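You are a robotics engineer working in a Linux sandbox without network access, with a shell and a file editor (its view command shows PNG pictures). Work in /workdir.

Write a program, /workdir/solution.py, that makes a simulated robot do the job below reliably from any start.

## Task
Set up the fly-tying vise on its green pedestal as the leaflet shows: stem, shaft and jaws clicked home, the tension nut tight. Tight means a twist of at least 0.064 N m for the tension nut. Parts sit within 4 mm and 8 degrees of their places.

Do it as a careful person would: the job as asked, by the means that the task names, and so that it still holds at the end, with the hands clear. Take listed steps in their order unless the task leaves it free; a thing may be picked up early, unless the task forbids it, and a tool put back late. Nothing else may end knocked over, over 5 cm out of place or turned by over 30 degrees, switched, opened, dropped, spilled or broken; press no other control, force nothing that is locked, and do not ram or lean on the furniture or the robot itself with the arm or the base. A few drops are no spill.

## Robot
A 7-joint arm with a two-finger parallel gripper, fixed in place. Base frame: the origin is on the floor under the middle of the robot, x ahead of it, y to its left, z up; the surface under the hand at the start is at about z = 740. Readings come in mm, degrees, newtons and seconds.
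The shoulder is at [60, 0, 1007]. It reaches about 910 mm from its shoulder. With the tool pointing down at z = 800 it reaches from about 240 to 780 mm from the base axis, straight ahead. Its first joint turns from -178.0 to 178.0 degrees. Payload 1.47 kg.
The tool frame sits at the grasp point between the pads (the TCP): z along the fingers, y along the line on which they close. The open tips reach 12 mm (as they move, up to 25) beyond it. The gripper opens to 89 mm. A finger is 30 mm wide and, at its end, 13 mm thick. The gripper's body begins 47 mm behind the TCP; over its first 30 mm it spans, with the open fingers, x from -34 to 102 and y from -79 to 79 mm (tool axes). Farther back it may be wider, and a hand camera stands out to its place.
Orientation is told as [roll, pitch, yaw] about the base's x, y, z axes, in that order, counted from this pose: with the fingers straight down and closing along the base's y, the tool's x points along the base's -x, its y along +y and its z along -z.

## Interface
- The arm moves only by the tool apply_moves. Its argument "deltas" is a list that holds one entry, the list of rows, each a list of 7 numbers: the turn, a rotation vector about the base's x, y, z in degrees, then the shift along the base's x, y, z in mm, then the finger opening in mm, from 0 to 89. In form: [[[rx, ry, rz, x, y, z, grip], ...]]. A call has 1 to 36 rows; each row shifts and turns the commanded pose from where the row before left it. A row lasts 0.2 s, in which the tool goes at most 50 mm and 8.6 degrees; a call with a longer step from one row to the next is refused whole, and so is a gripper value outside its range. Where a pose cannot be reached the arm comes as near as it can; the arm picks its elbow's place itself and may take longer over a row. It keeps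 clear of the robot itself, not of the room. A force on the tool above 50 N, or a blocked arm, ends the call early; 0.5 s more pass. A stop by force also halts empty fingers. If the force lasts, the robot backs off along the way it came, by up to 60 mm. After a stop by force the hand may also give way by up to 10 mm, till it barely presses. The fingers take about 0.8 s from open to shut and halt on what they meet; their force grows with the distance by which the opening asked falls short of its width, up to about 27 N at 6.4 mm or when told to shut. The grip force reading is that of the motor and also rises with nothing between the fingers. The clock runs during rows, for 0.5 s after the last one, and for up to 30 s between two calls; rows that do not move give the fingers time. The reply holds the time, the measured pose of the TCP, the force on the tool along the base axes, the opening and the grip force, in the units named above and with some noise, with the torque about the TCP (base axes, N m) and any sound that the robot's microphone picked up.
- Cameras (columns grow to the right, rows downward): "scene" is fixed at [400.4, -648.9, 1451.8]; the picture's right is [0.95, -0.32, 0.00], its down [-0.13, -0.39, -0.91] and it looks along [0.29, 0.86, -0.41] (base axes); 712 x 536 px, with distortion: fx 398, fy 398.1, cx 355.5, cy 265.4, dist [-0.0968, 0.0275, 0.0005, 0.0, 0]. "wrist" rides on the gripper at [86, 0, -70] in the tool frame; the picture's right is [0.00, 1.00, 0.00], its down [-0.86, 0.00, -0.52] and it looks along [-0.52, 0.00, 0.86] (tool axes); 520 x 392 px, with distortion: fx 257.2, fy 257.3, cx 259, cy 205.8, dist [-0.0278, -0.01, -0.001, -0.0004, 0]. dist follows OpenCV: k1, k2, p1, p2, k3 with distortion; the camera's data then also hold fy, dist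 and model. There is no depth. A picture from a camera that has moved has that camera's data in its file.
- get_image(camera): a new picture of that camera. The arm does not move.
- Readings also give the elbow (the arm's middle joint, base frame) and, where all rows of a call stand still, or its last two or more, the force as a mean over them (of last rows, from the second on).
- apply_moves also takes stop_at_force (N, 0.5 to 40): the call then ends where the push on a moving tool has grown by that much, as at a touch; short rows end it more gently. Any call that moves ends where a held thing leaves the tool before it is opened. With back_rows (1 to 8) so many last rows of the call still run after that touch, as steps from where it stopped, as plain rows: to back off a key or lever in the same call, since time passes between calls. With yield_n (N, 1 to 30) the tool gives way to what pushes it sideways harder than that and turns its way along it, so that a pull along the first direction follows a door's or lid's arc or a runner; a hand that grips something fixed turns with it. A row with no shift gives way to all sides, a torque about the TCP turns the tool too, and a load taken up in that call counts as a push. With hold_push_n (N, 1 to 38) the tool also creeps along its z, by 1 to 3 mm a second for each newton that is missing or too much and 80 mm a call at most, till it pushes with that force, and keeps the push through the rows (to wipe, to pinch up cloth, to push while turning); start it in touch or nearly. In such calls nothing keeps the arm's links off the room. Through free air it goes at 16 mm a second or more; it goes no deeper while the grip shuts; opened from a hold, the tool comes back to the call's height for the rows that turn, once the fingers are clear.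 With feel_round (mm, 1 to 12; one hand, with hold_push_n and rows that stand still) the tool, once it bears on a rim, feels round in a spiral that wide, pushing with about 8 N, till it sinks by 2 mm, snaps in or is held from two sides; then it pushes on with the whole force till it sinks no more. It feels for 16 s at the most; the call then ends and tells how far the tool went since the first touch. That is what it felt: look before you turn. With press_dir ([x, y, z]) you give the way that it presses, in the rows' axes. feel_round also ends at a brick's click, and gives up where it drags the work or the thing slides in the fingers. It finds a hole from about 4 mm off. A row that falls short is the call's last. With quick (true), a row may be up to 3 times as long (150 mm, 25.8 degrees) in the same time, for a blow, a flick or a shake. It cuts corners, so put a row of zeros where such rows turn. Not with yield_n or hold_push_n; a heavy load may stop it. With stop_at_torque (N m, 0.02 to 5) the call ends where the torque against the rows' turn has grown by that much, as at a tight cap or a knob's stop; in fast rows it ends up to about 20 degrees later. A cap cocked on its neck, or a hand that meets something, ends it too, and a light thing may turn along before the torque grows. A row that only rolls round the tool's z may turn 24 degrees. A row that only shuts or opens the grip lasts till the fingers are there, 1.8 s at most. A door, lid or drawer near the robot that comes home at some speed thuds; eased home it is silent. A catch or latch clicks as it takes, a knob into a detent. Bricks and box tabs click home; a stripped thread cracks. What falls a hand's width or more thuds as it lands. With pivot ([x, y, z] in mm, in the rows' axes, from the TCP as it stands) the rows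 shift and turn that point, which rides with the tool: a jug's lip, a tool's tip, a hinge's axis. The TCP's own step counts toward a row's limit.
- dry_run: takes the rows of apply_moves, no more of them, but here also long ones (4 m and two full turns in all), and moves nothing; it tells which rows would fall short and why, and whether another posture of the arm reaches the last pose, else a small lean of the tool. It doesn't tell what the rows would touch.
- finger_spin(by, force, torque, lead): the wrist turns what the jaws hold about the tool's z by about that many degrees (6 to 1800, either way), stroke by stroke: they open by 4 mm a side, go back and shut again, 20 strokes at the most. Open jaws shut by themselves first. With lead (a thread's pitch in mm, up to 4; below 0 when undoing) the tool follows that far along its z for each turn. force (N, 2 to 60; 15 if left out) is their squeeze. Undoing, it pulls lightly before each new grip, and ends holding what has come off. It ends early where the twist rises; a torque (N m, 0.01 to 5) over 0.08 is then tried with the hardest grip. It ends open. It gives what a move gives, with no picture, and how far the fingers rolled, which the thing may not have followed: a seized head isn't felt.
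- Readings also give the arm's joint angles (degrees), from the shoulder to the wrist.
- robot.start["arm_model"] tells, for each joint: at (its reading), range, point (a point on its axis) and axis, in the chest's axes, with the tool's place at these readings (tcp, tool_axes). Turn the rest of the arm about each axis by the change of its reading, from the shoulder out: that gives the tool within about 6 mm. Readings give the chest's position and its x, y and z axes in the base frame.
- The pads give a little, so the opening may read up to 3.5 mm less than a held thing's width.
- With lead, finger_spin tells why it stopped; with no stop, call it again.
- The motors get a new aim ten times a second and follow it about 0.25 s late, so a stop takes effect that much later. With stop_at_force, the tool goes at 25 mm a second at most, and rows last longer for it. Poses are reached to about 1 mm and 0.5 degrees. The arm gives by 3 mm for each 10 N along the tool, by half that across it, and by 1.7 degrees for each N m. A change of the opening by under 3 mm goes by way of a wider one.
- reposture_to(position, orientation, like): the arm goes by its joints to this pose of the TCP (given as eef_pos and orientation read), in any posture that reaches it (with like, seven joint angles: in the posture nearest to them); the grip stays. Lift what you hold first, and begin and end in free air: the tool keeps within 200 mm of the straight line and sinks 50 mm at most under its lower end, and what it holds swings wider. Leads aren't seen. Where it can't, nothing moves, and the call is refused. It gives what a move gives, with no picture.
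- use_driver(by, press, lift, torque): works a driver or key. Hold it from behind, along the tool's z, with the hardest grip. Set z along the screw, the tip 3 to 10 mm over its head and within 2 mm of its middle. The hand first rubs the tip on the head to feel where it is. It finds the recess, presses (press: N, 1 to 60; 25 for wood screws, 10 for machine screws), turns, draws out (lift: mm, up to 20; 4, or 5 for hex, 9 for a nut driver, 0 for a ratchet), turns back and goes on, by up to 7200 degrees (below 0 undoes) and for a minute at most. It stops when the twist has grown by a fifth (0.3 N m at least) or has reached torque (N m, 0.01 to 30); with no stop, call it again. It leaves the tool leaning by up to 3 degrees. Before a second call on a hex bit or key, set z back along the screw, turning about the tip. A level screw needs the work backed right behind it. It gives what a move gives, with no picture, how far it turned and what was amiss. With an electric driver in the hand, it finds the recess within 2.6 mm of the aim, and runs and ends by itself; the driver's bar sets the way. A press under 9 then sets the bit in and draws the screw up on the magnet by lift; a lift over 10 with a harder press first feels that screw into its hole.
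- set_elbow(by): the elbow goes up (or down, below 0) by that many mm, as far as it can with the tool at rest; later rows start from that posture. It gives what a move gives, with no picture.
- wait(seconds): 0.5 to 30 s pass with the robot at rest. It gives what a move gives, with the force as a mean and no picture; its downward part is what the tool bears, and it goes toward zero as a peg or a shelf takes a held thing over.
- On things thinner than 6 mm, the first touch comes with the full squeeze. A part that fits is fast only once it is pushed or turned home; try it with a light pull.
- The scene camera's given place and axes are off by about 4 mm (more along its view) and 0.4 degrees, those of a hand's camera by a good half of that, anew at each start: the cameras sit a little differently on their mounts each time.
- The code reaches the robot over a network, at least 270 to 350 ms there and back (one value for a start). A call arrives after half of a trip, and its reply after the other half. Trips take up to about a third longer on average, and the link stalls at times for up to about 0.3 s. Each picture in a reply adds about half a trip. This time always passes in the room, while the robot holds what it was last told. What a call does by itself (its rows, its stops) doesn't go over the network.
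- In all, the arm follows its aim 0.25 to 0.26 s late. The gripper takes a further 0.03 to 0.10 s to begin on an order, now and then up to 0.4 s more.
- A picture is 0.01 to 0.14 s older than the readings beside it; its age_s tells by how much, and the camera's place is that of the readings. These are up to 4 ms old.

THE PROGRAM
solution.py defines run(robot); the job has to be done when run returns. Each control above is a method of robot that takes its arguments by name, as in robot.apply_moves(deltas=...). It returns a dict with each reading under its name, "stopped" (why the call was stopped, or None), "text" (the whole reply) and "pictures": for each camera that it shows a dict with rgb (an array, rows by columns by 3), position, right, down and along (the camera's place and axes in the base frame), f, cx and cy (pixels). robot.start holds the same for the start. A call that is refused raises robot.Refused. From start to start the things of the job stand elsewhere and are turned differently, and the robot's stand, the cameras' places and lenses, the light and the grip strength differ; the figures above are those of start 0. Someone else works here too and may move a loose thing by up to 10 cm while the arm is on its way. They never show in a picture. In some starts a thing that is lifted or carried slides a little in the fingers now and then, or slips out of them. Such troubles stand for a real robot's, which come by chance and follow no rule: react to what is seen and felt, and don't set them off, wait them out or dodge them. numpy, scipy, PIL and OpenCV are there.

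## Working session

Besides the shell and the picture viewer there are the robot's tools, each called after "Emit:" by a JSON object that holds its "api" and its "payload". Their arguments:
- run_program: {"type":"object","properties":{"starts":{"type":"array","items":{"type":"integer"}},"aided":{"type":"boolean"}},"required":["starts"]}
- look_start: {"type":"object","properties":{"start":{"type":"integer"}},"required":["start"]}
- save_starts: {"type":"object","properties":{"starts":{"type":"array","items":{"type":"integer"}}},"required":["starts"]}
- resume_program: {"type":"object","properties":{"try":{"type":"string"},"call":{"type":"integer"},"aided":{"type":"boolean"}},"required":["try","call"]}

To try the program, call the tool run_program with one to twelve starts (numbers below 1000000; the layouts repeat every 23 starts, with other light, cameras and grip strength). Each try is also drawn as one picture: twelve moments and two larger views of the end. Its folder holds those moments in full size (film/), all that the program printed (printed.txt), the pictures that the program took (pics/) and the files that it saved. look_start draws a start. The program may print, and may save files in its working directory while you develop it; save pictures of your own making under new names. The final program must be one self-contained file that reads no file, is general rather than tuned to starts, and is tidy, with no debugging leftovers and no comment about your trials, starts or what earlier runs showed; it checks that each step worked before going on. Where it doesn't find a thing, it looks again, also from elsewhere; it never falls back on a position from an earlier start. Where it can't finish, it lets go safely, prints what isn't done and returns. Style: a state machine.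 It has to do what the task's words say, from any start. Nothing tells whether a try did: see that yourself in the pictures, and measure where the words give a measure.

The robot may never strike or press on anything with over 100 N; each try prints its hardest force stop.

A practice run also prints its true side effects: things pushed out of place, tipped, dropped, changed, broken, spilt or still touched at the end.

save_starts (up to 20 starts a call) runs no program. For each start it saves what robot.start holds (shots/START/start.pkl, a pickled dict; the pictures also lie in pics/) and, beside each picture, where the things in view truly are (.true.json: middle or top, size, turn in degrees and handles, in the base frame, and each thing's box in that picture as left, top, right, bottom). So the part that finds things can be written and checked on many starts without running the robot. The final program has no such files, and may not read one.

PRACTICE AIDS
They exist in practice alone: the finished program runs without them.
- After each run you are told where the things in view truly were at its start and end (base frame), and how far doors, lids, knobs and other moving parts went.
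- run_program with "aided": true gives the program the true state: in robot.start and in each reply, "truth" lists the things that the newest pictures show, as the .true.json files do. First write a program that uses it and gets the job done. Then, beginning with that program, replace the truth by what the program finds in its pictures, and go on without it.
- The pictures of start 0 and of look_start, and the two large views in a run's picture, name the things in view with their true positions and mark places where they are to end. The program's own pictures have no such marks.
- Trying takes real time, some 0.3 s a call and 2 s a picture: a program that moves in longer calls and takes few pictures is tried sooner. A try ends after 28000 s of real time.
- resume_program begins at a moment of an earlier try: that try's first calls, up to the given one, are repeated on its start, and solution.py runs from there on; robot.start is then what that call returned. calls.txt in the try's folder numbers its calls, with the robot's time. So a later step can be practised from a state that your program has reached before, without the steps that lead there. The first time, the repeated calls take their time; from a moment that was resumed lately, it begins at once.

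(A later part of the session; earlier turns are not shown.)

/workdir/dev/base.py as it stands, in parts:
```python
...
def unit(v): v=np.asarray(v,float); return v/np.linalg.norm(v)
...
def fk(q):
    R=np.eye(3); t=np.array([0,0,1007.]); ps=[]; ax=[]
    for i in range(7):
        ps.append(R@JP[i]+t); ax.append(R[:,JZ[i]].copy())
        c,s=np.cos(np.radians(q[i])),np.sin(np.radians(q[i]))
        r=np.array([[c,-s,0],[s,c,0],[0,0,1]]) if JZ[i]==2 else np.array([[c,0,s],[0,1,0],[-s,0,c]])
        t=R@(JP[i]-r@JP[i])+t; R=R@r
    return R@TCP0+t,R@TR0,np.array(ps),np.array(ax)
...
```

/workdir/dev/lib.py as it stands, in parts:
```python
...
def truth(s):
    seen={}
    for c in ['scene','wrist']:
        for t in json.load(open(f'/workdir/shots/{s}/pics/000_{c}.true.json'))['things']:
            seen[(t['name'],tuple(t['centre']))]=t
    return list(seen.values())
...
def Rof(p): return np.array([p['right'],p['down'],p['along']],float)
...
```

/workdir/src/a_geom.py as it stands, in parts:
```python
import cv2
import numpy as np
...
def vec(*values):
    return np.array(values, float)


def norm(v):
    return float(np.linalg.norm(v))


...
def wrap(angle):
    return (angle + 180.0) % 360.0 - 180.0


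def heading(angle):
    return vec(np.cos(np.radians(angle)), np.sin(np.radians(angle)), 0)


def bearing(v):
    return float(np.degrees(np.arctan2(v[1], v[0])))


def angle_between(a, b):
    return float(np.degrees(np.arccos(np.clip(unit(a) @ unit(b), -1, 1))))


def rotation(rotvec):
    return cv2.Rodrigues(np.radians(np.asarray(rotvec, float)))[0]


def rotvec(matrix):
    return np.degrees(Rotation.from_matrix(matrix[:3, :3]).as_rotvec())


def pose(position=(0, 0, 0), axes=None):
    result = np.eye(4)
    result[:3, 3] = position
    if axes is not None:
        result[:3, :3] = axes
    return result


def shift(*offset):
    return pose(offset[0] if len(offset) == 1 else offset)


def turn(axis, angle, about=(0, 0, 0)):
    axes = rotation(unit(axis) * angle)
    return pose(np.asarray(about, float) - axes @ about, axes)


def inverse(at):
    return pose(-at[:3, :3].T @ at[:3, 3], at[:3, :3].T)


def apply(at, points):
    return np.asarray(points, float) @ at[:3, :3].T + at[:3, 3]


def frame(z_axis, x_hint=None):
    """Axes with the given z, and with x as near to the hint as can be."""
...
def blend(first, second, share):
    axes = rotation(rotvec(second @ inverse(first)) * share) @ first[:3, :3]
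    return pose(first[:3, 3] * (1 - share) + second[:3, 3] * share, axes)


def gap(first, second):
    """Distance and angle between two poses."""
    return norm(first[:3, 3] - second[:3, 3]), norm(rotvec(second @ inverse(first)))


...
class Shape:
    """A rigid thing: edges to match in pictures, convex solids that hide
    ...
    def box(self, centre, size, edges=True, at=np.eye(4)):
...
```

```bash
cd /workdir; grep -A12 arm_model runs/005_start1/printed.txt | head -c 1800; echo; cat > src/b_kinematics.py <<'E'
# ---------------------------------------------------------------------------
# The arm's kinematics and the hand's shape.
# ---------------------------------------------------------------------------

SHOULDER = vec(60, 0, 1007)
UPPER_ARM, FOREARM = vec(52.5, 0, 293), vec(-77.5, 0, 342.6)
WRIST_TO_FLANGE, FLANGE_TO_TCP = vec(-76, 0, 97), vec(0, 0, 149.8)
TOOL_TWIST = np.diag([-1.0, -1, 1])
TOOL_DOWN = np.diag([-1.0, 1, -1])
JOINT_LOW = vec(-170, -110, -170, 3, -170, -90, -170)
JOINT_HIGH = vec(170, 112, 170, 165, 170, 170, 170)
CAMERA_MOUNT = pose((85.5, 0, -70.3), rotation((-24.368, -24.367, 87.587)))
WIDE_OPEN = 89.0


def about(axis, angles):
    """Rotation matrices about y or z, one for each angle."""
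    cos, sin = np.cos(np.radians(angles)), np.sin(np.radians(angles))
    result = np.zeros(np.shape(angles) + (3, 3))
    i, j, k = (2, 0, 1) if axis == "y" else (0, 1, 2)
    result[..., i, i] = result[..., j, j] = cos
    result[..., j, i], result[..., i, j], result[..., k, k] = sin, -sin, 1
    return result


def forward(joints):
    """The tool's pose and the places of shoulder, elbow, wrist and flange."""
    q = np.moveaxis(np.asarray(joints, float), -1, 0)
    upper = about("z", q[0]) @ about("y", q[1]) @ about("z", q[2])
    fore = upper @ about("y", q[3])
    hand = fore @ about("z", q[4]) @ about("y", q[5])
    elbow = SHOULDER + upper @ UPPER_ARM
    wrist = elbow + fore @ FOREARM
    flange = wrist + hand @ WRIST_TO_FLANGE
    tool = np.zeros(q.shape[1:] + (4, 4))
    tool[..., :3, :3] = hand @ about("z", q[6]) @ TOOL_TWIST
    tool[..., :3, 3], tool[..., 3, 3] = flange + hand @ FLANGE_TO_TCP, 1
    return tool, np.stack([SHOULDER + 0 * elbow, elbow, wrist, flange], -2)


def triad(first, second):
    side = unit(np.cross(first, second))
    return np.stack([first, side, np.cross(first, side)], -1)


def postures(tool, rolls=np.arange(-168.0, 169, 2)):
    """The joint angles that reach the pose, for each angle of the last joint."""
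    hand = tool[:3, :3] @ TOOL_TWIST @ about("z", -rolls)
    reach = tool[:3, 3] - hand @ (WRIST_TO_FLANGE + FLANGE_TO_TCP) - SHOULDER
    a, b = norm(UPPER_ARM), norm(FOREARM)
    bend = ((reach ** 2).sum(1) - a * a - b * b) / (2 * a * b)
    q4 = angle_between(UPPER_ARM, FOREARM) + np.degrees(np.arccos(np.clip(bend, -1, 1)))
    elbow = about("y", q4)
    line, own_line = unit(reach), unit(UPPER_ARM + elbow @ FOREARM)
    cos = (own_line * elbow[:, :, 2]).sum(1)
    sin = np.sqrt(1 - cos ** 2)
    lean = (hand[:, :, 1] * line).sum(1)
    u = unit(hand[:, :, 1] - lean[:, None] * line)
    swivel = -cos * lean / np.maximum(sin * np.sqrt(1 - lean ** 2), 1e-9)
    keep = np.tile((np.abs(bend) < 0.985) & (np.abs(swivel) < 1), 2)
    if not keep.any():
        return np.zeros((0, 7))
    aside = np.cross(line, u) * np.sqrt(np.maximum(1 - swivel ** 2, 0))[:, None]
    fore = np.vstack([cos[:, None] * line + sin[:, None] * (swivel[:, None] * u + s * aside) for s in (1, -1)])[keep]
    index = np.tile(np.arange(len(rolls)), 2)[keep]
    upper = triad(line[index], fore) @ triad(own_line[index], elbow[index, :, 2]).transpose(0, 2, 1)
    rest = (upper @ elbow[index]).transpose(0, 2, 1) @ hand[index]
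    q = np.degrees(np.c_[np.arctan2(upper[:, 1, 2], upper[:, 0, 2]), np.arccos(np.clip(upper[:, 2, 2], -1, 1)),
                         np.arctan2(upper[:, 2, 1], -upper[:, 2, 0]), np.radians(q4[index]),
                         np.arctan2(-rest[:, 0, 1], rest[:, 1, 1]), np.arctan2(-rest[:, 2, 0], rest[:, 2, 2]),
                         np.radians(rolls[index])])
    q = np.vstack([q, wrap(q * vec(1, -1, 1, 1, 1, 1, 1) + vec(180, 0, 180, 0, 0, 0, 0))])
    return q[((q > JOINT_LOW) & (q < JOINT_HIGH)).all(1)]


def strain(joints):
    """How awkward postures are: elbow out to the side, joints near their ends."""
    places = forward(joints)[1]
    line = unit(places[..., 2, :] - SHOULDER)
    out = places[..., 1, :] - SHOULDER
    out = unit(out - line * (out * line).sum(-1, keepdims=True))
    swivel = np.degrees(np.arccos(np.clip((out * unit(Z - line * line[..., 2:])).sum(-1), -1, 1)))
    room = np.minimum(joints - JOINT_LOW, JOINT_HIGH - joints)
    return ((swivel / 45) ** 2 + (np.maximum(0, 1 - room / 25) ** 2).sum(-1) + (joints[..., 2] / 90) ** 2
            + (joints[..., 4] / 130) ** 2 + (np.maximum(0, 60 - joints[..., 3]) / 20) ** 2)


def tip_reach(opening):
    """How far the finger tips stand beyond the TCP."""
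    return np.sqrt(55 ** 2 - ((opening - 19) / 2) ** 2) - 29.8


def hand_boxes(opening):
    """The hand as boxes in the tool frame: rows of low and high corners. The
    first four are the pads and their backs."""
    tip, half = tip_reach(opening), opening / 2
    fingers = [(-15, half, tip - 38, 15, half + 6, tip), (-15, half + 6, tip - 45, 15, half + 13, tip - 8),
               (-15, half, -50, 15, half + 27, tip - 38)]
    mirrored = [(x0, -y1, z0, x1, -y0, z1) for x0, y0, z0, x1, y1, z1 in fingers]
    body = [(-15, -84, -90, 15, 84, -45), (-37, -52, -150, 37, 52, -47), (-52, -35, -125, -30, 35, -80),
            (30, -18, -110, 114, 18, -62)]
    return np.array(fingers[:2] + mirrored[:2] + [fingers[2], mirrored[2]] + body, float).reshape(-1, 2, 3)


def box_distances(boxes, points):
    """Signed distances, boxes by points."""
    outside = np.maximum(boxes[:, None, 0] - points, points - boxes[:, None, 1])
    return np.linalg.norm(np.maximum(outside, 0), axis=2) + np.minimum(outside.max(2), 0)


def box_corners(boxes):
    choice = np.array([(i, j, k) for i in (0, 1) for j in (0, 1) for k in (0, 1)])
    return boxes[:, choice, np.arange(3)]
E
cat > dev/build.py <<'E'
"""build.py [extra files...] : concatenates src/*.py (+ extras) into solution.py"""
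import sys,glob
def source(extra=()):
    return '\n\n'.join(open(f).read().rstrip('\n')+'\n' for f in sorted(glob.glob('/workdir/src/*.py'))+list(extra))
def load(g):
    for f in sorted(glob.glob('/workdir/src/*.py')): exec(compile(open(f).read(),f,'exec'),g)
if __name__=='__main__':
    open('/workdir/solution.py','w').write(source(sys.argv[1:]))
E
cd dev; cat > t_ik.py <<'E'
import build; build.load(globals())
import base,time
rng=np.random.default_rng(0)
for k in range(3):
    q=np.round(rng.uniform([-90,-30,-40,40,-100,-60,-160],[90,60,40,140,100,140,160])/2)*2
    T,pl=forward(q); p,R,_,_=base.fk(q); print(np.abs(T[:3,3]-p).max(),np.abs(T[:3,:3]-R).max())
    t=time.time(); Q=postures(T); s=strain(Q); print(len(Q),time.time()-t,np.abs(forward(Q)[0]-T).max(),np.abs(Q-q).max(1).min(),q,Q[s.argmin()].round(),s.min())
for r in (360,400,450,500,550,610):
    out=[]
    for yaw in range(0,181,10):
        P=shift(60+r,0,740)@turn(Z,yaw); worst=0
        for back in (0,60):
            T=P@pose((50+33+25+back,18,185),frame(-X,Z)); Q=postures(T)
            pl=forward(Q)[1]; ok=(np.hypot(pl[:,2,0]-60,pl[:,2,1])>190)&(np.hypot(pl[:,3,0]-60,pl[:,3,1])>190) if len(Q) else []
            Q=Q[ok]
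            worst=max(worst,strain(Q).min() if len(Q) else 99)
        out.append('%4.1f'%worst)
    print(r,' '.join(out))
E
python t_ik.py
```

```text
dict_keys(['stopped', 'text', 'time_s', 'eef_pos', 'orientation', 'contact_force', 'moment', 'opening', 'gripper_force', 'joint angles', 'elbow', 'chest position', 'chest axes', 'pictures', 'arm_model'])
{'at': [64.97, -32.97, -29.37, 128.72, -15.67, 81.1, -137.81], 'range': [[-175.0, 175.0], [-116.0, 118.0], [-175.0, 175.0], [-3.0, 181.0], [-175.0, 175.0], [-95.0, 178.0], [-175.0, 175.0]], 'point': [[60.0, 0.0, 0.0], [60.0, 0.0, 0.0], [-7.5, -144.5, 245.8], [32.1, -120.6, 270.7], [305.5, 98.9, 291.4], [305.5, 98.9, 291.4], [361.8, 149.9, 194.4]], 'axis': [[0.0, 0.0, 1.0], [-0.9061, 0.4231, 0.0], [-0.2302, -0.4931, 0.839], [-0.6156, 0.7415, 0.2669], [0.7321, 0.6634, -0.1548], [-0.6715, 0.741, 0.0], [0.0, 0.0, -1.0]], 'slides': [False, False, False, False, False, False, False], 'tcp': [361.8, 149.9, 44.6], 'tool_axes': [[-1.0, 0.0002, 0.0], [0.0002, 1.0, 0.0], [0.0, 0.0, -1.0]]}
['Refused', 'start']
[360.7, 150.9, 1052.0] [-0.1, 0.1, 0.1] [-0.1, 0.1, -0.5] [-0.03, 0.0, 0.04] [65.0, -33.0, -29.4, 128.7, -15.7, 81.1, -137.8]
[360.7, 150.9, 1052.0] [-0.1, 0.1, 0.1] [-0.2, 0.4, -0.1] [0.02, 0.01, -0.01] [65.0, -33.0, -29.4, 128.7, -15.7, 81.1, -137.8]
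[360.7, 150.9, 1052.0] [-0.1, 0.1, 0.1] [0.2, 0.5, 1.1] [0.02, 0.05, 0.03] [65.0, -33.0, -29.4, 128.7, -15.7, 81.1, -137.8]
[360.7, 150.9, 1052.0] [-0.1, 0.1, 0.1] [0.5, 0.2, 0.2] [0.0, 0.0, -0.06] [65.0, -33.0, -29.4, 128.7, -15.7, 81.1, -137.8]
dict_keys(['stopped', 'text', 'time_s', 'eef_pos', 'orientation', 'contact_force', 'mean force', 'moment', 'opening', 'gripper_force', 'joint angles', 'elbow', 'chest position', 'chest axes', 'pictures'])
time_s: 5.3
eef_pos: [360.7, 150.9, 1052.0]
orientation: [-0.1, 0.1, 0.1]
contact_force: [0.5, 0.2, 0.2]
mean force: [0.04, 0.02, 0.13]

6.821210263296962e-13 0.0
81 0.0008528232574462891 6.821210263296962e-13 9.947598300641403e-13 [ 24.  -6. -36.  42.  62. 122.  34.] [ 24.  -6. -36.  42.  62. 122.  34.] 1.27913390474186
2.2737367544323206e-13 0.0
130 0.0006585121154785156 5.115907697472721e-13 4.547473508864641e-13 [  42.   18.   34.  122. -100.  112. -150.] [  42.   18.   34.  122. -100.  112. -150.] 0.824723821240404
2.2737367544323206e-13 0.0
111 0.0005960464477539062 9.094947017729282e-13 5.684341886080802e-14 [  42.  -14.   30.   94.  -40.   24. -150.] [  67.  -12.   10.   93.  -51.   28. -144.] 0.1725929734038083
360 99.0 99.0 99.0 99.0 99.0 99.0  1.2  0.1  0.2  0.2  0.3  0.4  0.6  1.1  1.4 99.0 99.0 99.0 99.0
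400 99.0 99.0 99.0 99.0 99.0 99.0 99.0  0.4  0.1  0.2  0.2  0.3  0.5  1.0  1.3 99.0 99.0 99.0 99.0
450 99.0 99.0 99.0 99.0 99.0 99.0 99.0 99.0  0.2  0.2  0.2  0.3  0.5  0.8  1.1  3.6 99.0 99.0 99.0
500 99.0 99.0 99.0 99.0 99.0 99.0 99.0 99.0  3.0  0.2  0.2  0.3  0.4  0.6  1.2  1.5  7.1 99.0 99.0
550 99.0 99.0 99.0 99.0 99.0 99.0 99.0 99.0 99.0  0.4  0.3  0.3  0.4  1.0  0.9  1.0  5.4  8.4 99.0
610 99.0 99.0 99.0 99.0 99.0 99.0 99.0 99.0 99.0 99.0  0.3  0.4  0.4  0.6  0.8  0.7  1.3  4.1  5.8
```

```bash
cd /workdir/dev; cat > t_mount.py <<'E'
import build; build.load(globals())
from lib import load,Rof
for s in range(0,23,2):
    d=load(s); p=d['pictures']['wrist']; T=forward(d['joint angles'])[0]
    C=pose(p['position'],Rotation.from_matrix(Rof(p).T).as_matrix()); M=inverse(T)@C
    print(s,M[:3,3].round(1),rotvec(M).round(1),p['f'],p['fy'],p['cx'],p['cy'],p['dist'],p['rgb'].shape,(T[:3,3]-d['eef_pos']).round(1))
print(p.keys())
E
python t_mount.py
```

```text
0 [ 86.7  -1.1 -70. ] [-24.3 -24.3  87.6] 257.2 257.3 259.0 205.8 [-0.0278 -0.01   -0.001  -0.0004  0.    ] (392, 520, 3) [-0.   0.7 -0.9]
2 [ 85.9  -0.6 -71. ] [-24.4 -24.3  87.6] 257.2 257.3 259.0 205.8 [-0.0278 -0.01   -0.001  -0.0004  0.    ] (392, 520, 3) [-0.3  1.6 -0.5]
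4 [ 85.7  -1.  -70.2] [-24.3 -24.4  87.6] 257.2 257.3 259.0 205.8 [-0.0278 -0.01   -0.001  -0.0004  0.    ] (392, 520, 3) [-1.   0.4  0.3]
6 [ 85.8  -1.  -71.6] [-24.4 -24.4  87.6] 257.2 257.3 259.0 205.8 [-0.0278 -0.01   -0.001  -0.0004  0.    ] (392, 520, 3) [-0.4  0.5  0.1]
8 [ 85.4   0.4 -72.4] [-24.4 -24.4  87.7] 257.2 257.3 259.0 205.8 [-0.0278 -0.01   -0.001  -0.0004  0.    ] (392, 520, 3) [-0.4  0.4 -1.1]
10 [ 85.8  -0.8 -70.5] [-24.4 -24.4  87.5] 257.2 257.3 259.0 205.8 [-0.0278 -0.01   -0.001  -0.0004  0.    ] (392, 520, 3) [ 0.4  0.6 -0.4]
12 [ 86.1  -0.5 -70.5] [-24.4 -24.4  87.6] 257.2 257.3 259.0 205.8 [-0.0278 -0.01   -0.001  -0.0004  0.    ] (392, 520, 3) [-0.3  0.2 -0.4]
14 [ 85.7   0.  -70.9] [-24.4 -24.4  87.7] 257.2 257.3 259.0 205.8 [-0.0278 -0.01   -0.001  -0.0004  0.    ] (392, 520, 3) [-0.  -0.5 -1. ]
16 [ 85.8  -0.2 -70.6] [-24.3 -24.4  87.5] 257.2 257.3 259.0 205.8 [-0.0278 -0.01   -0.001  -0.0004  0.    ] (392, 520, 3) [ 1.3  0.2 -0.5]
18 [ 85.5  -0.1 -69.8] [-24.3 -24.5  87.6] 257.2 257.3 259.0 205.8 [-0.0278 -0.01   -0.001  -0.0004  0.    ] (392, 520, 3) [ 0.9  0.1 -0.1]
20 [ 84.7   0.2 -70.4] [-24.5 -24.4  87.5] 257.2 257.3 259.0 205.8 [-0.0278 -0.01   -0.001  -0.0004  0.    ] (392, 520, 3) [ 0.  -0.7  0. ]
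22 [ 84.7  -1.4 -70.7] [-24.3 -24.4  87.7] 257.2 257.3 259.0 205.8 [-0.0278 -0.01   -0.001  -0.0004  0.    ] (392, 520, 3) [-0.9  1.1  1.2]
dict_keys(['position', 'right', 'down', 'along', 'f', 'cx', 'cy', 'fy', 'dist', 'model', 'age_s', 'rgb'])
```

```bash
cd /workdir; cat > src/c_vision.py <<'E'
# ---------------------------------------------------------------------------
# Pictures, and fitting a shape's edges to them.
# ---------------------------------------------------------------------------


def hand_shape(opening, grow=0.0):
    shape = Shape()
    for low, high in hand_boxes(opening)[:6]:
        shape.box((low + high) / 2, high - low + grow, edges=False)
    return shape


class Picture:
    """A picture freed of distortion. Its camera sits at carrier @ mount; the
    mount is shared between pictures, so that calibrating it improves all."""

    def __init__(self, shot, carrier=None, mount=None, opening=None):
        self.focal = vec(shot["f"], shot.get("fy", shot["f"]))
        self.centre = vec(shot["cx"], shot["cy"])
        matrix = np.array([[self.focal[0], 0, shot["cx"]], [0, self.focal[1], shot["cy"]], [0, 0, 1]])
        self.size = vec(*shot["rgb"].shape[1::-1])
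        maps = cv2.initUndistortRectifyMap(matrix, np.array(shot.get("dist", np.zeros(5)), float), None, matrix,
                                           shot["rgb"].shape[1::-1], cv2.CV_32FC1)
        self.rgb = cv2.remap(np.ascontiguousarray(shot["rgb"]), *maps, cv2.INTER_CUBIC,
                             borderMode=cv2.BORDER_REPLICATE)
        if carrier is None:
            carrier, mount = pose(shot["position"], frame(shot["along"], vec(*shot["right"]))), np.eye(4)
        self.carrier, self.mount, self.opening = carrier, mount, opening

    @property
    def camera(self):
        return self.carrier @ self.mount

    @property
    def eye(self):
        return self.camera[:3, 3]

    @cached_property
    def tones(self):
        """Colours on a scale that gives dark edges their due."""
        return cv2.GaussianBlur(np.sqrt(self.rgb.astype(np.float32) + 4) * 16, (0, 0), 0.6)

    @cached_property
    def clear(self):
        """The pixels that the fingers leave free."""
        mask = np.zeros(self.rgb.shape[:2], np.uint8)
        mask[4:-4, 4:-4] = 1
        if self.opening is not None:
            for corners in box_corners(hand_boxes(self.opening)[:7]):
                corners[:, 2] = np.maximum(corners[:, 2], -55)
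                pixels = self.project(apply(self.carrier, corners))[0]
                cv2.fillConvexPoly(mask, cv2.convexHull(np.round(pixels).astype(np.int32)), 0)
        return cv2.erode(mask, np.ones((5, 5), np.uint8)).astype(bool)

    def project(self, points):
        """Pixels of the points, and their depths."""
        camera = self.camera
        local = (points - camera[:3, 3]) @ camera[:3, :3]
        return local[..., :2] / np.maximum(local[..., 2:], 1) * self.focal + self.centre, local[..., 2]

    def on_level(self, pixels, height):
        """Where the pixels' rays meet a level plane."""
        rays = np.c_[(pixels - self.centre) / self.focal, np.ones(len(pixels))] @ self.camera[:3, :3].T
        return self.eye + rays * ((height - self.eye[2]) / np.minimum(rays[:, 2:], -1e-3))

    def read(self, image, pixels):
        index = np.clip(np.round(pixels), 0, self.size - 1).astype(int)
        return image[index[..., 1], index[..., 0]]

    def shows(self, points):
        pixels, depth = self.project(points)
        return self.read(self.clear, pixels) & (depth > 20)

    def peaks(self, pixels, normals, reach):
        """Offsets and weights of the picture's edges along each normal."""
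        steps = np.arange(-reach - 1, reach + 1.01, 0.5)
        tangents = np.c_[-normals[:, 1], normals[:, 0]]
        profile = 0
        for aside in (-1, 0, 1):
            places = ((pixels + aside * tangents)[:, None] + steps[:, None] * normals[:, None]).astype(np.float32)
            profile = profile + cv2.remap(self.tones, places, None, cv2.INTER_CUBIC,
                                          borderMode=cv2.BORDER_REPLICATE) / 3
        slope = np.linalg.norm(profile[:, 2:] - profile[:, :-2], axis=2)
        before, here, after = slope[:, :-2], slope[:, 1:-1], slope[:, 2:]
        is_peak = (here > before) & (here >= after)
        offsets = steps[2:-2] + 0.25 * (before - after) / np.minimum(before - 2 * here + after, -1e-6)
        weights = here ** 2 / (here ** 2 + 100) * (0.3 + 0.7 * here / (here.max(1, keepdims=True) + 1e-6))
        return offsets * is_peak, weights * is_peak
E
cat > src/e_arm.py <<'E'
# ---------------------------------------------------------------------------
# The robot's controls.
# ---------------------------------------------------------------------------


class Setback(Exception):
    """A step that did not work out and may be tried again."""


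def floats(values):
    return [float(value) for value in values]


class Arm:
    def __init__(self, robot):
        self.robot = robot
        self.mount = CAMERA_MOUNT.copy()
        self.grip = min(WIDE_OPEN, robot.start["opening"])
        self.note(robot.start)

    def note(self, reply, aim=None, trust=0.0):
        """Takes in a reply. The tool's pose is a blend of the joint angles, the
        pose reading and, as far as it is trusted, the pose that was asked for."""
        self.reply = reply
        self.joints = vec(*reply["joint angles"])
        self.opening = reply["opening"]
        self.force = vec(*reply.get("mean force", reply["contact_force"]))
        axes = Rotation.from_euler("xyz", reply["orientation"], degrees=True).as_matrix() @ TOOL_DOWN
        self.tool = blend(forward(self.joints)[0], pose(reply["eef_pos"], axes), 0.2)
        self.aim = self.tool if aim is None else aim
        if gap(self.tool, self.aim)[0] < 1.5:
            self.tool = blend(self.tool, self.aim, trust)
        return reply

    def jump(self, joints):
        """Goes to a posture by the joints."""
        aim = forward(joints)[0]
        angles = Rotation.from_matrix(aim[:3, :3] @ TOOL_DOWN).as_euler("xyz", degrees=True)
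        try:
            reply = self.robot.reposture_to(position=floats(aim[:3, 3]), orientation=floats(angles),
                                            like=floats(joints))
        except self.robot.Refused as refusal:
            raise Setback(f"the arm refused a move ({refusal})")
        self.note(reply, None if reply["stopped"] else aim, 0.7)
        if reply["stopped"]:
            raise Setback(f"a move was stopped ({reply['stopped']})")

    def move(self, target, step=20.0, angle=6.0, rest=0, **options):
        """Goes straight to a pose, in rows of the given length. Tells whether
        it got there without being stopped."""
        distance, twist = gap(self.aim, target)
        count = min(36 - rest, int(max(distance / step, twist / angle)) + 1)
        row = floats(np.r_[rotvec(target @ inverse(self.aim)), target[:3, 3] - self.aim[:3, 3]] / count)
        rows = [row + [float(self.grip)]] * count + [[0.0] * 6 + [float(self.grip)]] * rest
        reply = self.robot.apply_moves(deltas=[rows], **options)
        gave_way = reply["stopped"] or "yield_n" in options or "hold_push_n" in options
        self.note(reply, None if gave_way else target, 0.3)
        return not reply["stopped"]

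    def fingers(self, opening):
        self.grip = float(np.clip(opening, 0, WIDE_OPEN))
        self.note(self.robot.apply_moves(deltas=[[[0.0] * 6 + [self.grip]]]), self.aim, 0.3)

    def look(self):
        shot = self.robot.get_image(camera="wrist")["pictures"]["wrist"]
        return Picture(shot, self.tool, self.mount, self.opening)
E
sed -i 's/^import cv2$/from functools import cached_property\n\nimport cv2/' src/a_geom.py
cat > dev/rec.py <<'E'
import pickle, time, os


class Recorder:
    """dev: wraps the robot, logs calls"""
    def __init__(s, robot):
        s.r=robot; s.start=robot.start; s.Refused=robot.Refused; s.log=[]; s.truth={}; s.n=0; s.take(robot.start)
    def take(s,d):
        if d.get('truth'):
            s.last=d['truth']
            for t in d['truth']: s.truth[(t['name'],tuple(t['centre']))]=t
    def __getattr__(s,name):
        def call(**k):
            d=getattr(s.r,name)(**k); s.n+=1; s.take(d)
            s.log.append((name,k,d)); return d
        return call
    def save(s,fn='log.pkl'):
        pickle.dump((s.start,s.log),open(fn,'wb'))
E
cat > dev/x_survey.py <<'E'
def view_pose(eye, back, tilt):
    """camera at eye, standing out towards bearing back; tool leans towards it by tilt"""
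    h=heading(back); t=np.radians(tilt)
    axes=frame(-Z*np.cos(t)+h*np.sin(t),h)
    return pose(eye-axes@CAMERA_MOUNT[:3,3],axes)
def run(robot):
    R=Recorder(robot); arm=Arm(R)
    ped=[t for t in R.truth.values() if 'pedestal' in t['name']][0]
    b=bearing(vec(*ped['centre'])-SHOULDER); hb=bearing(arm.tool[:3,3]-SHOULDER)
    sg=1 if hb<b else -1; out=[]
    for r,tilt,bs in ((350,15,(-45,-15,15,45)),(520,15,(44,22,0,-22,-44)),(680,25,(-42.5,-25.5,-8.5,8.5,25.5,42.5))):
        for k in bs:
            a=b+sg*k; T=view_pose(vec(60,0,1035)+r*heading(a),a,tilt); Q=postures(T); q=Q[(strain(Q)+np.abs(Q-arm.joints).max(1)/400).argmin()]
            try: arm.jump(q)
            except Setback as e: print(e,q); continue
            if np.abs(arm.joints-q).max()>2: print('posture',q.round(),arm.joints)
            p=arm.look(); out.append((R.log[-1][2]['pictures']['wrist'],arm.tool,arm.opening))
    pickle.dump((out,list(R.truth.values()),robot.start['pictures']),open('survey.pkl','wb'))
    print(arm.reply['time_s'])
E
python dev/build.py dev/rec.py dev/x_survey.py
```

```text
(no output)
```

Emit:
{"api": "run_program", "payload": {"starts": [0,2], "aided": true}}

```text
start 0: the program ran to its end; ended at 35 s after 30 calls; force stops 0; side effects: none; picture: runs/013_start0/film.png
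truly, at the start (base frame, mm): vise pedestal middle [276.0, 355.0, 759.0], turned -133.0 degrees; thread spool middle [294.0, 720.0, 754.0], turned 2.0 degrees; thread spool middle [40.0, 641.0, 762.0], turned -149.0 degrees; stacker cup middle [620.0, 366.0, 756.0], turned -18.0 degrees; stacker funnel middle [538.0, 3.0, 766.0], turned -96.0 degrees; stop collar middle [342.0, 593.0, 745.0], turned 34.0 degrees; bobbin cradle middle [471.0, 379.0, 784.0], turned -29.0 degrees; spacer sleeve middle [-76.0, 592.0, 747.0], turned 43.0 degrees; sight plate arm middle [137.0, 473.0, 759.0], turned 105.0 degrees; sight plate middle [172.0, 685.0, 779.0], turned -42.0 degrees; vise head middle [578.0, 254.0, 769.0], turned -137.0 degrees; friction washer middle [570.0, 426.0, 742.0], turned 97.0 degrees; crank handle middle [363.0, 230.0, 746.0], turned 40.0 degrees; vise stem middle [109.0, 728.0, 824.0], turned -42.0 degrees; rotary shaft middle [667.0, 160.0, 770.0], turned -137.0 degrees; tension nut middle [522.0, 132.0, 761.0], turned -47.0 degrees
truly, at the end (base frame, mm): vise pedestal middle [276.0, 355.0, 759.0], turned -133.0 degrees; thread spool middle [294.0, 720.0, 754.0], turned 2.0 degrees; thread spool middle [40.0, 641.0, 762.0], turned -149.0 degrees; stacker cup middle [620.0, 366.0, 756.0], turned -18.0 degrees; stacker funnel middle [538.0, 3.0, 766.0], turned -96.0 degrees; stop collar middle [342.0, 593.0, 745.0], turned 34.0 degrees; bobbin cradle middle [471.0, 379.0, 784.0], turned -29.0 degrees; spacer sleeve middle [-76.0, 592.0, 747.0], turned 43.0 degrees; sight plate arm middle [137.0, 473.0, 759.0], turned 105.0 degrees; sight plate middle [172.0, 685.0, 779.0], turned -42.0 degrees; vise head middle [578.0, 254.0, 769.0], turned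 -137.0 degrees; friction washer middle [570.0, 426.0, 742.0], turned 97.0 degrees; crank handle middle [363.0, 230.0, 746.0], turned 40.0 degrees; vise stem middle [109.0, 728.0, 824.0], turned -42.0 degrees; rotary shaft middle [667.0, 160.0, 770.0], turned -137.0 degrees; tension nut middle [522.0, 132.0, 761.0], turned -47.0 degrees
posture [ 50. -11.   9. 137.   3.  39.  -2.] [ 46.1 -11.   12.4 137.1   3.5  38.8  -2.5]
posture [ 72. -11.   9. 137.   3.  39.  -2.] [ 66.9 -11.1  13.3 137.2   4.5  38.8  -3.6]
posture [101.  18.  -0. 109.   0.  28.   0.] [ 97.8  17.7   3.6 109.2  -1.6  28.3   0.9]
34.1

start 2: the program ran to its end; ended at 36 s after 29 calls; force stops 0; side effects: none; picture: runs/013_start2/film.png
truly, at the start (base frame, mm): vise pedestal middle [512.0, -35.0, 759.0], turned -6.0 degrees; thread spool middle [289.0, 455.0, 754.0], turned -110.0 degrees; thread spool middle [263.0, 116.0, 754.0], turned 118.0 degrees; stacker cup middle [468.0, 82.0, 756.0], turned 149.0 degrees; stacker funnel middle [312.0, -118.0, 758.0], turned 23.0 degrees; stop collar middle [598.0, 186.0, 745.0], turned -120.0 degrees; bobbin cradle middle [360.0, 259.0, 792.0], turned -90.0 degrees; spacer sleeve middle [560.0, 111.0, 748.0], turned 55.0 degrees; sight plate arm middle [322.0, 5.0, 751.0], turned 168.0 degrees; sight plate middle [500.0, 304.0, 779.0], turned -90.0 degrees; vise head middle [524.0, -246.0, 769.0], turned 168.0 degrees; friction washer middle [452.0, -328.0, 750.0], turned -66.0 degrees; crank handle middle [298.0, -375.0, 754.0], turned -168.0 degrees; vise stem middle [490.0, 379.0, 824.0], turned -90.0 degrees; rotary shaft middle [498.0, -372.0, 770.0], turned 168.0 degrees; tension nut middle [391.0, -270.0, 761.0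], turned -102.0 degrees
truly, at the end (base frame, mm): vise pedestal middle [512.0, -35.0, 759.0], turned -6.0 degrees; thread spool middle [289.0, 455.0, 754.0], turned -110.0 degrees; thread spool middle [263.0, 116.0, 754.0], turned 118.0 degrees; stacker cup middle [468.0, 82.0, 756.0], turned 149.0 degrees; stacker funnel middle [312.0, -118.0, 758.0], turned 23.0 degrees; stop collar middle [598.0, 186.0, 745.0], turned -120.0 degrees; bobbin cradle middle [360.0, 259.0, 792.0], turned -90.0 degrees; spacer sleeve middle [560.0, 111.0, 748.0], turned 55.0 degrees; sight plate arm middle [322.0, 5.0, 751.0], turned 168.0 degrees; sight plate middle [500.0, 304.0, 779.0], turned -90.0 degrees; vise head middle [524.0, -246.0, 769.0], turned 168.0 degrees; friction washer middle [452.0, -328.0, 750.0], turned -66.0 degrees; crank handle middle [298.0, -375.0, 754.0], turned -168.0 degrees; vise stem middle [490.0, 379.0, 824.0], turned -90.0 degrees; rotary shaft middle [498.0, -372.0, 770.0], turned 168.0 degrees; tension nut middle [391.0, -270.0, 761.0], turned -102.0 degrees
the arm refused a move (it found no way there; nothing moved) [-61.26309217 -52.3217362   11.61313527 164.92806332  12.75303999
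  52.32533623 -10.        ]
posture [  4. -11.  -9. 137.  -3.  39.   2.] [  7.8 -11.1 -11.9 137.2  -3.4  38.7   2.5]
posture [-18. -11.  -9. 137.  -3.  39.   2.] [-13.7 -11.  -12.5 137.1  -3.9  38.9   2.8]
posture [-40. -11.  -9. 137.  -3.  39.   2.] [-37.4 -10.9 -10.7 137.   -3.2  38.8   2.2]
posture [-47.  18.  -0. 109.   0.  28.   0.] [-44.   17.6  -3.1 109.4   1.9  28.1  -1.1]
posture [-35.  18.   5. 109.  -3.  28.   2.] [-32.8  17.6   2.8 109.3  -1.7  28.1   1. ]
posture [ 33.  18.   5. 109.  -3.  28.   2.] [ 30.9  17.8   7.6 109.2  -4.4  28.3   3.2]
35.1
```

```bash
ls /workdir/runs/*start2
```

```text
calls.txt
film
film.png
pics
printed.txt
solution.py
survey.pkl
```

```bash
cd /workdir/dev; cat ../runs/013_start2/calls.txt | head -8 | cut -c1-250; cat > mont2.py <<'E'
import sys,pickle,cv2,numpy as np
out,T,_=pickle.load(open(sys.argv[1],'rb'))
ims=[cv2.resize(o[0]['rgb'][:,:,::-1],(390,294),interpolation=cv2.INTER_AREA) for o in out]
while len(ims)%4: ims.append(0*ims[0])
cv2.imwrite('v.png',np.vstack([np.hstack(ims[i:i+4]) for i in range(0,len(ims),4)]))
print(sorted(set(t['name'] for t in T)))
E
python mont2.py ../runs/013_start2/survey.pkl
```

```text
1 4.0 s reposture_to
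2 4.3 s get_image
3 6.1 s reposture_to
4 6.4 s get_image
5 8.2 s reposture_to
6 8.5 s get_image
7 10.6 s reposture_to
8 10.9 s get_image
['bobbin cradle', 'crank handle', 'friction washer', 'rotary shaft', 'sight plate', 'sight plate arm', 'spacer sleeve', 'stacker cup', 'stacker funnel', 'stop collar', 'tension nut', 'thread spool', 'vise head', 'vise pedestal', 'vise stem']
```

View /workdir/dev/v.png

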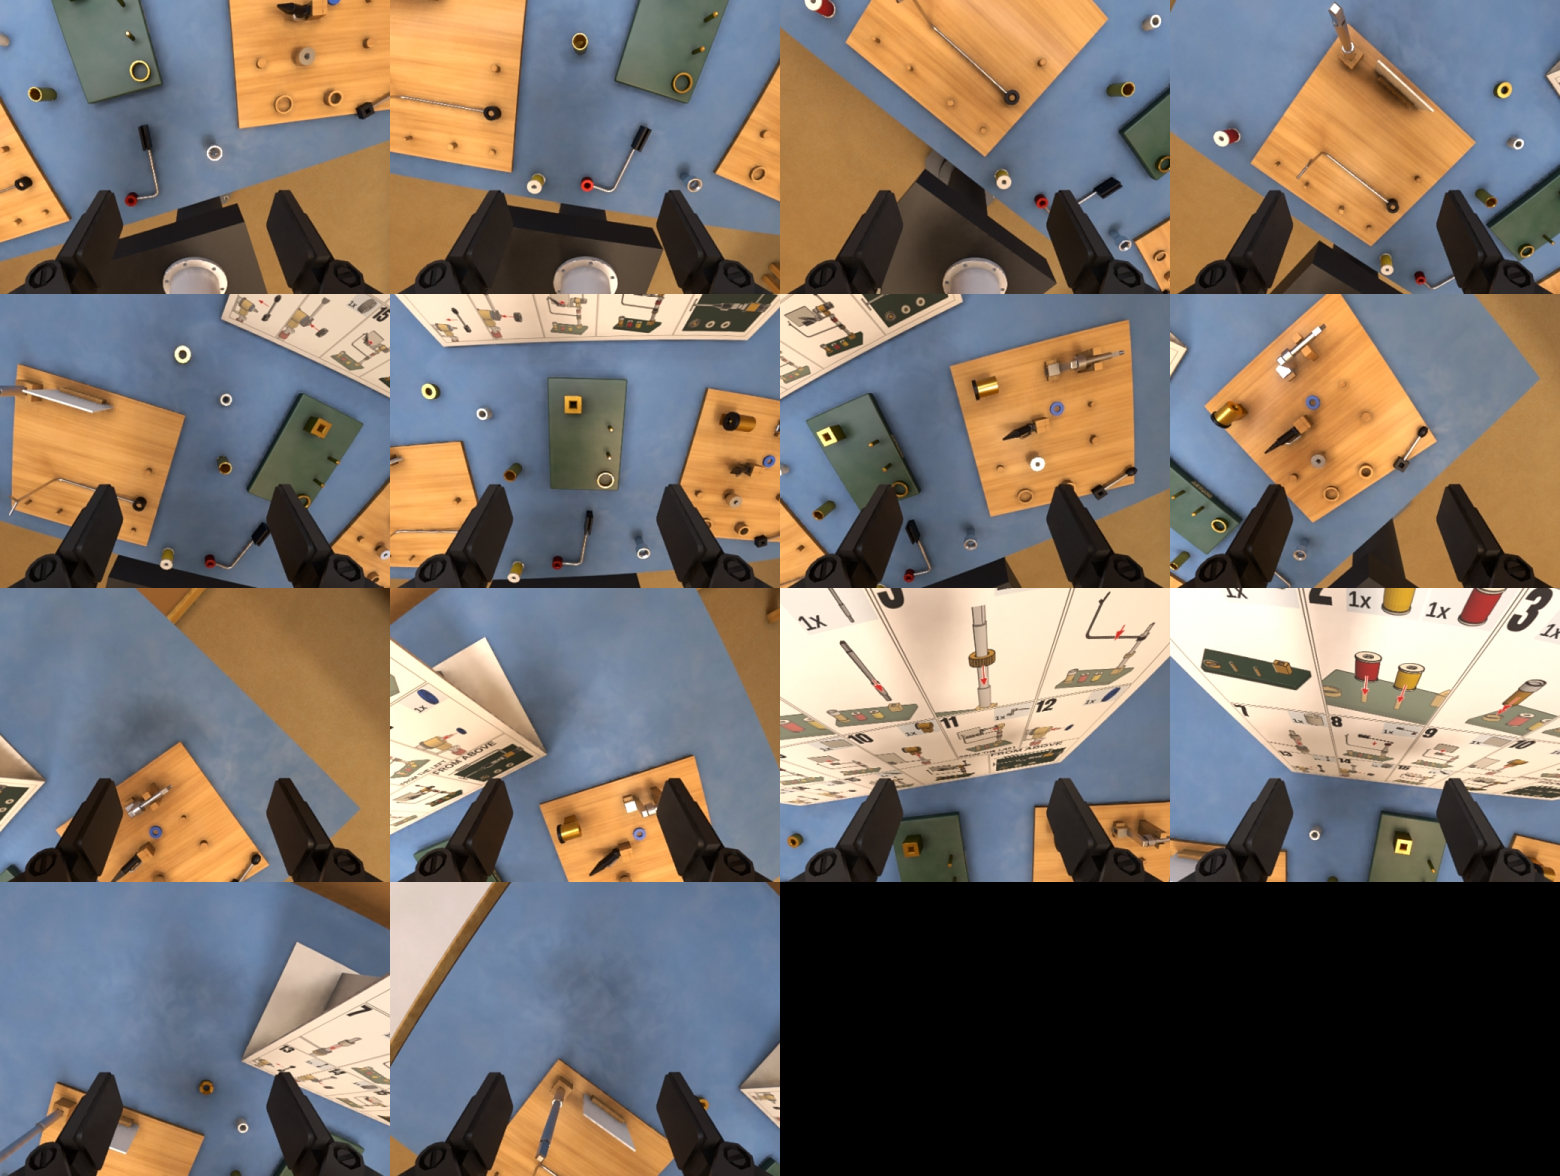

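```bash
cd /workdir; sed -i 's/for r,tilt,bs in .*/for r,tilt,bs in ((375,12,(-45,-15,15,45)),(500,20,(44,22,0,-22,-44)),(590,37,(-42.5,-25.5,-8.5,8.5,25.5,42.5))):/; s/vec(60,0,1035)/vec(60,0,1025+tilt*.7)/; s/            if np.abs(arm.joints-q).*//; s/    print(arm.reply.*//' dev/x_survey.py; python dev/build.py dev/rec.py dev/x_survey.py
```

```text
(no output)
```

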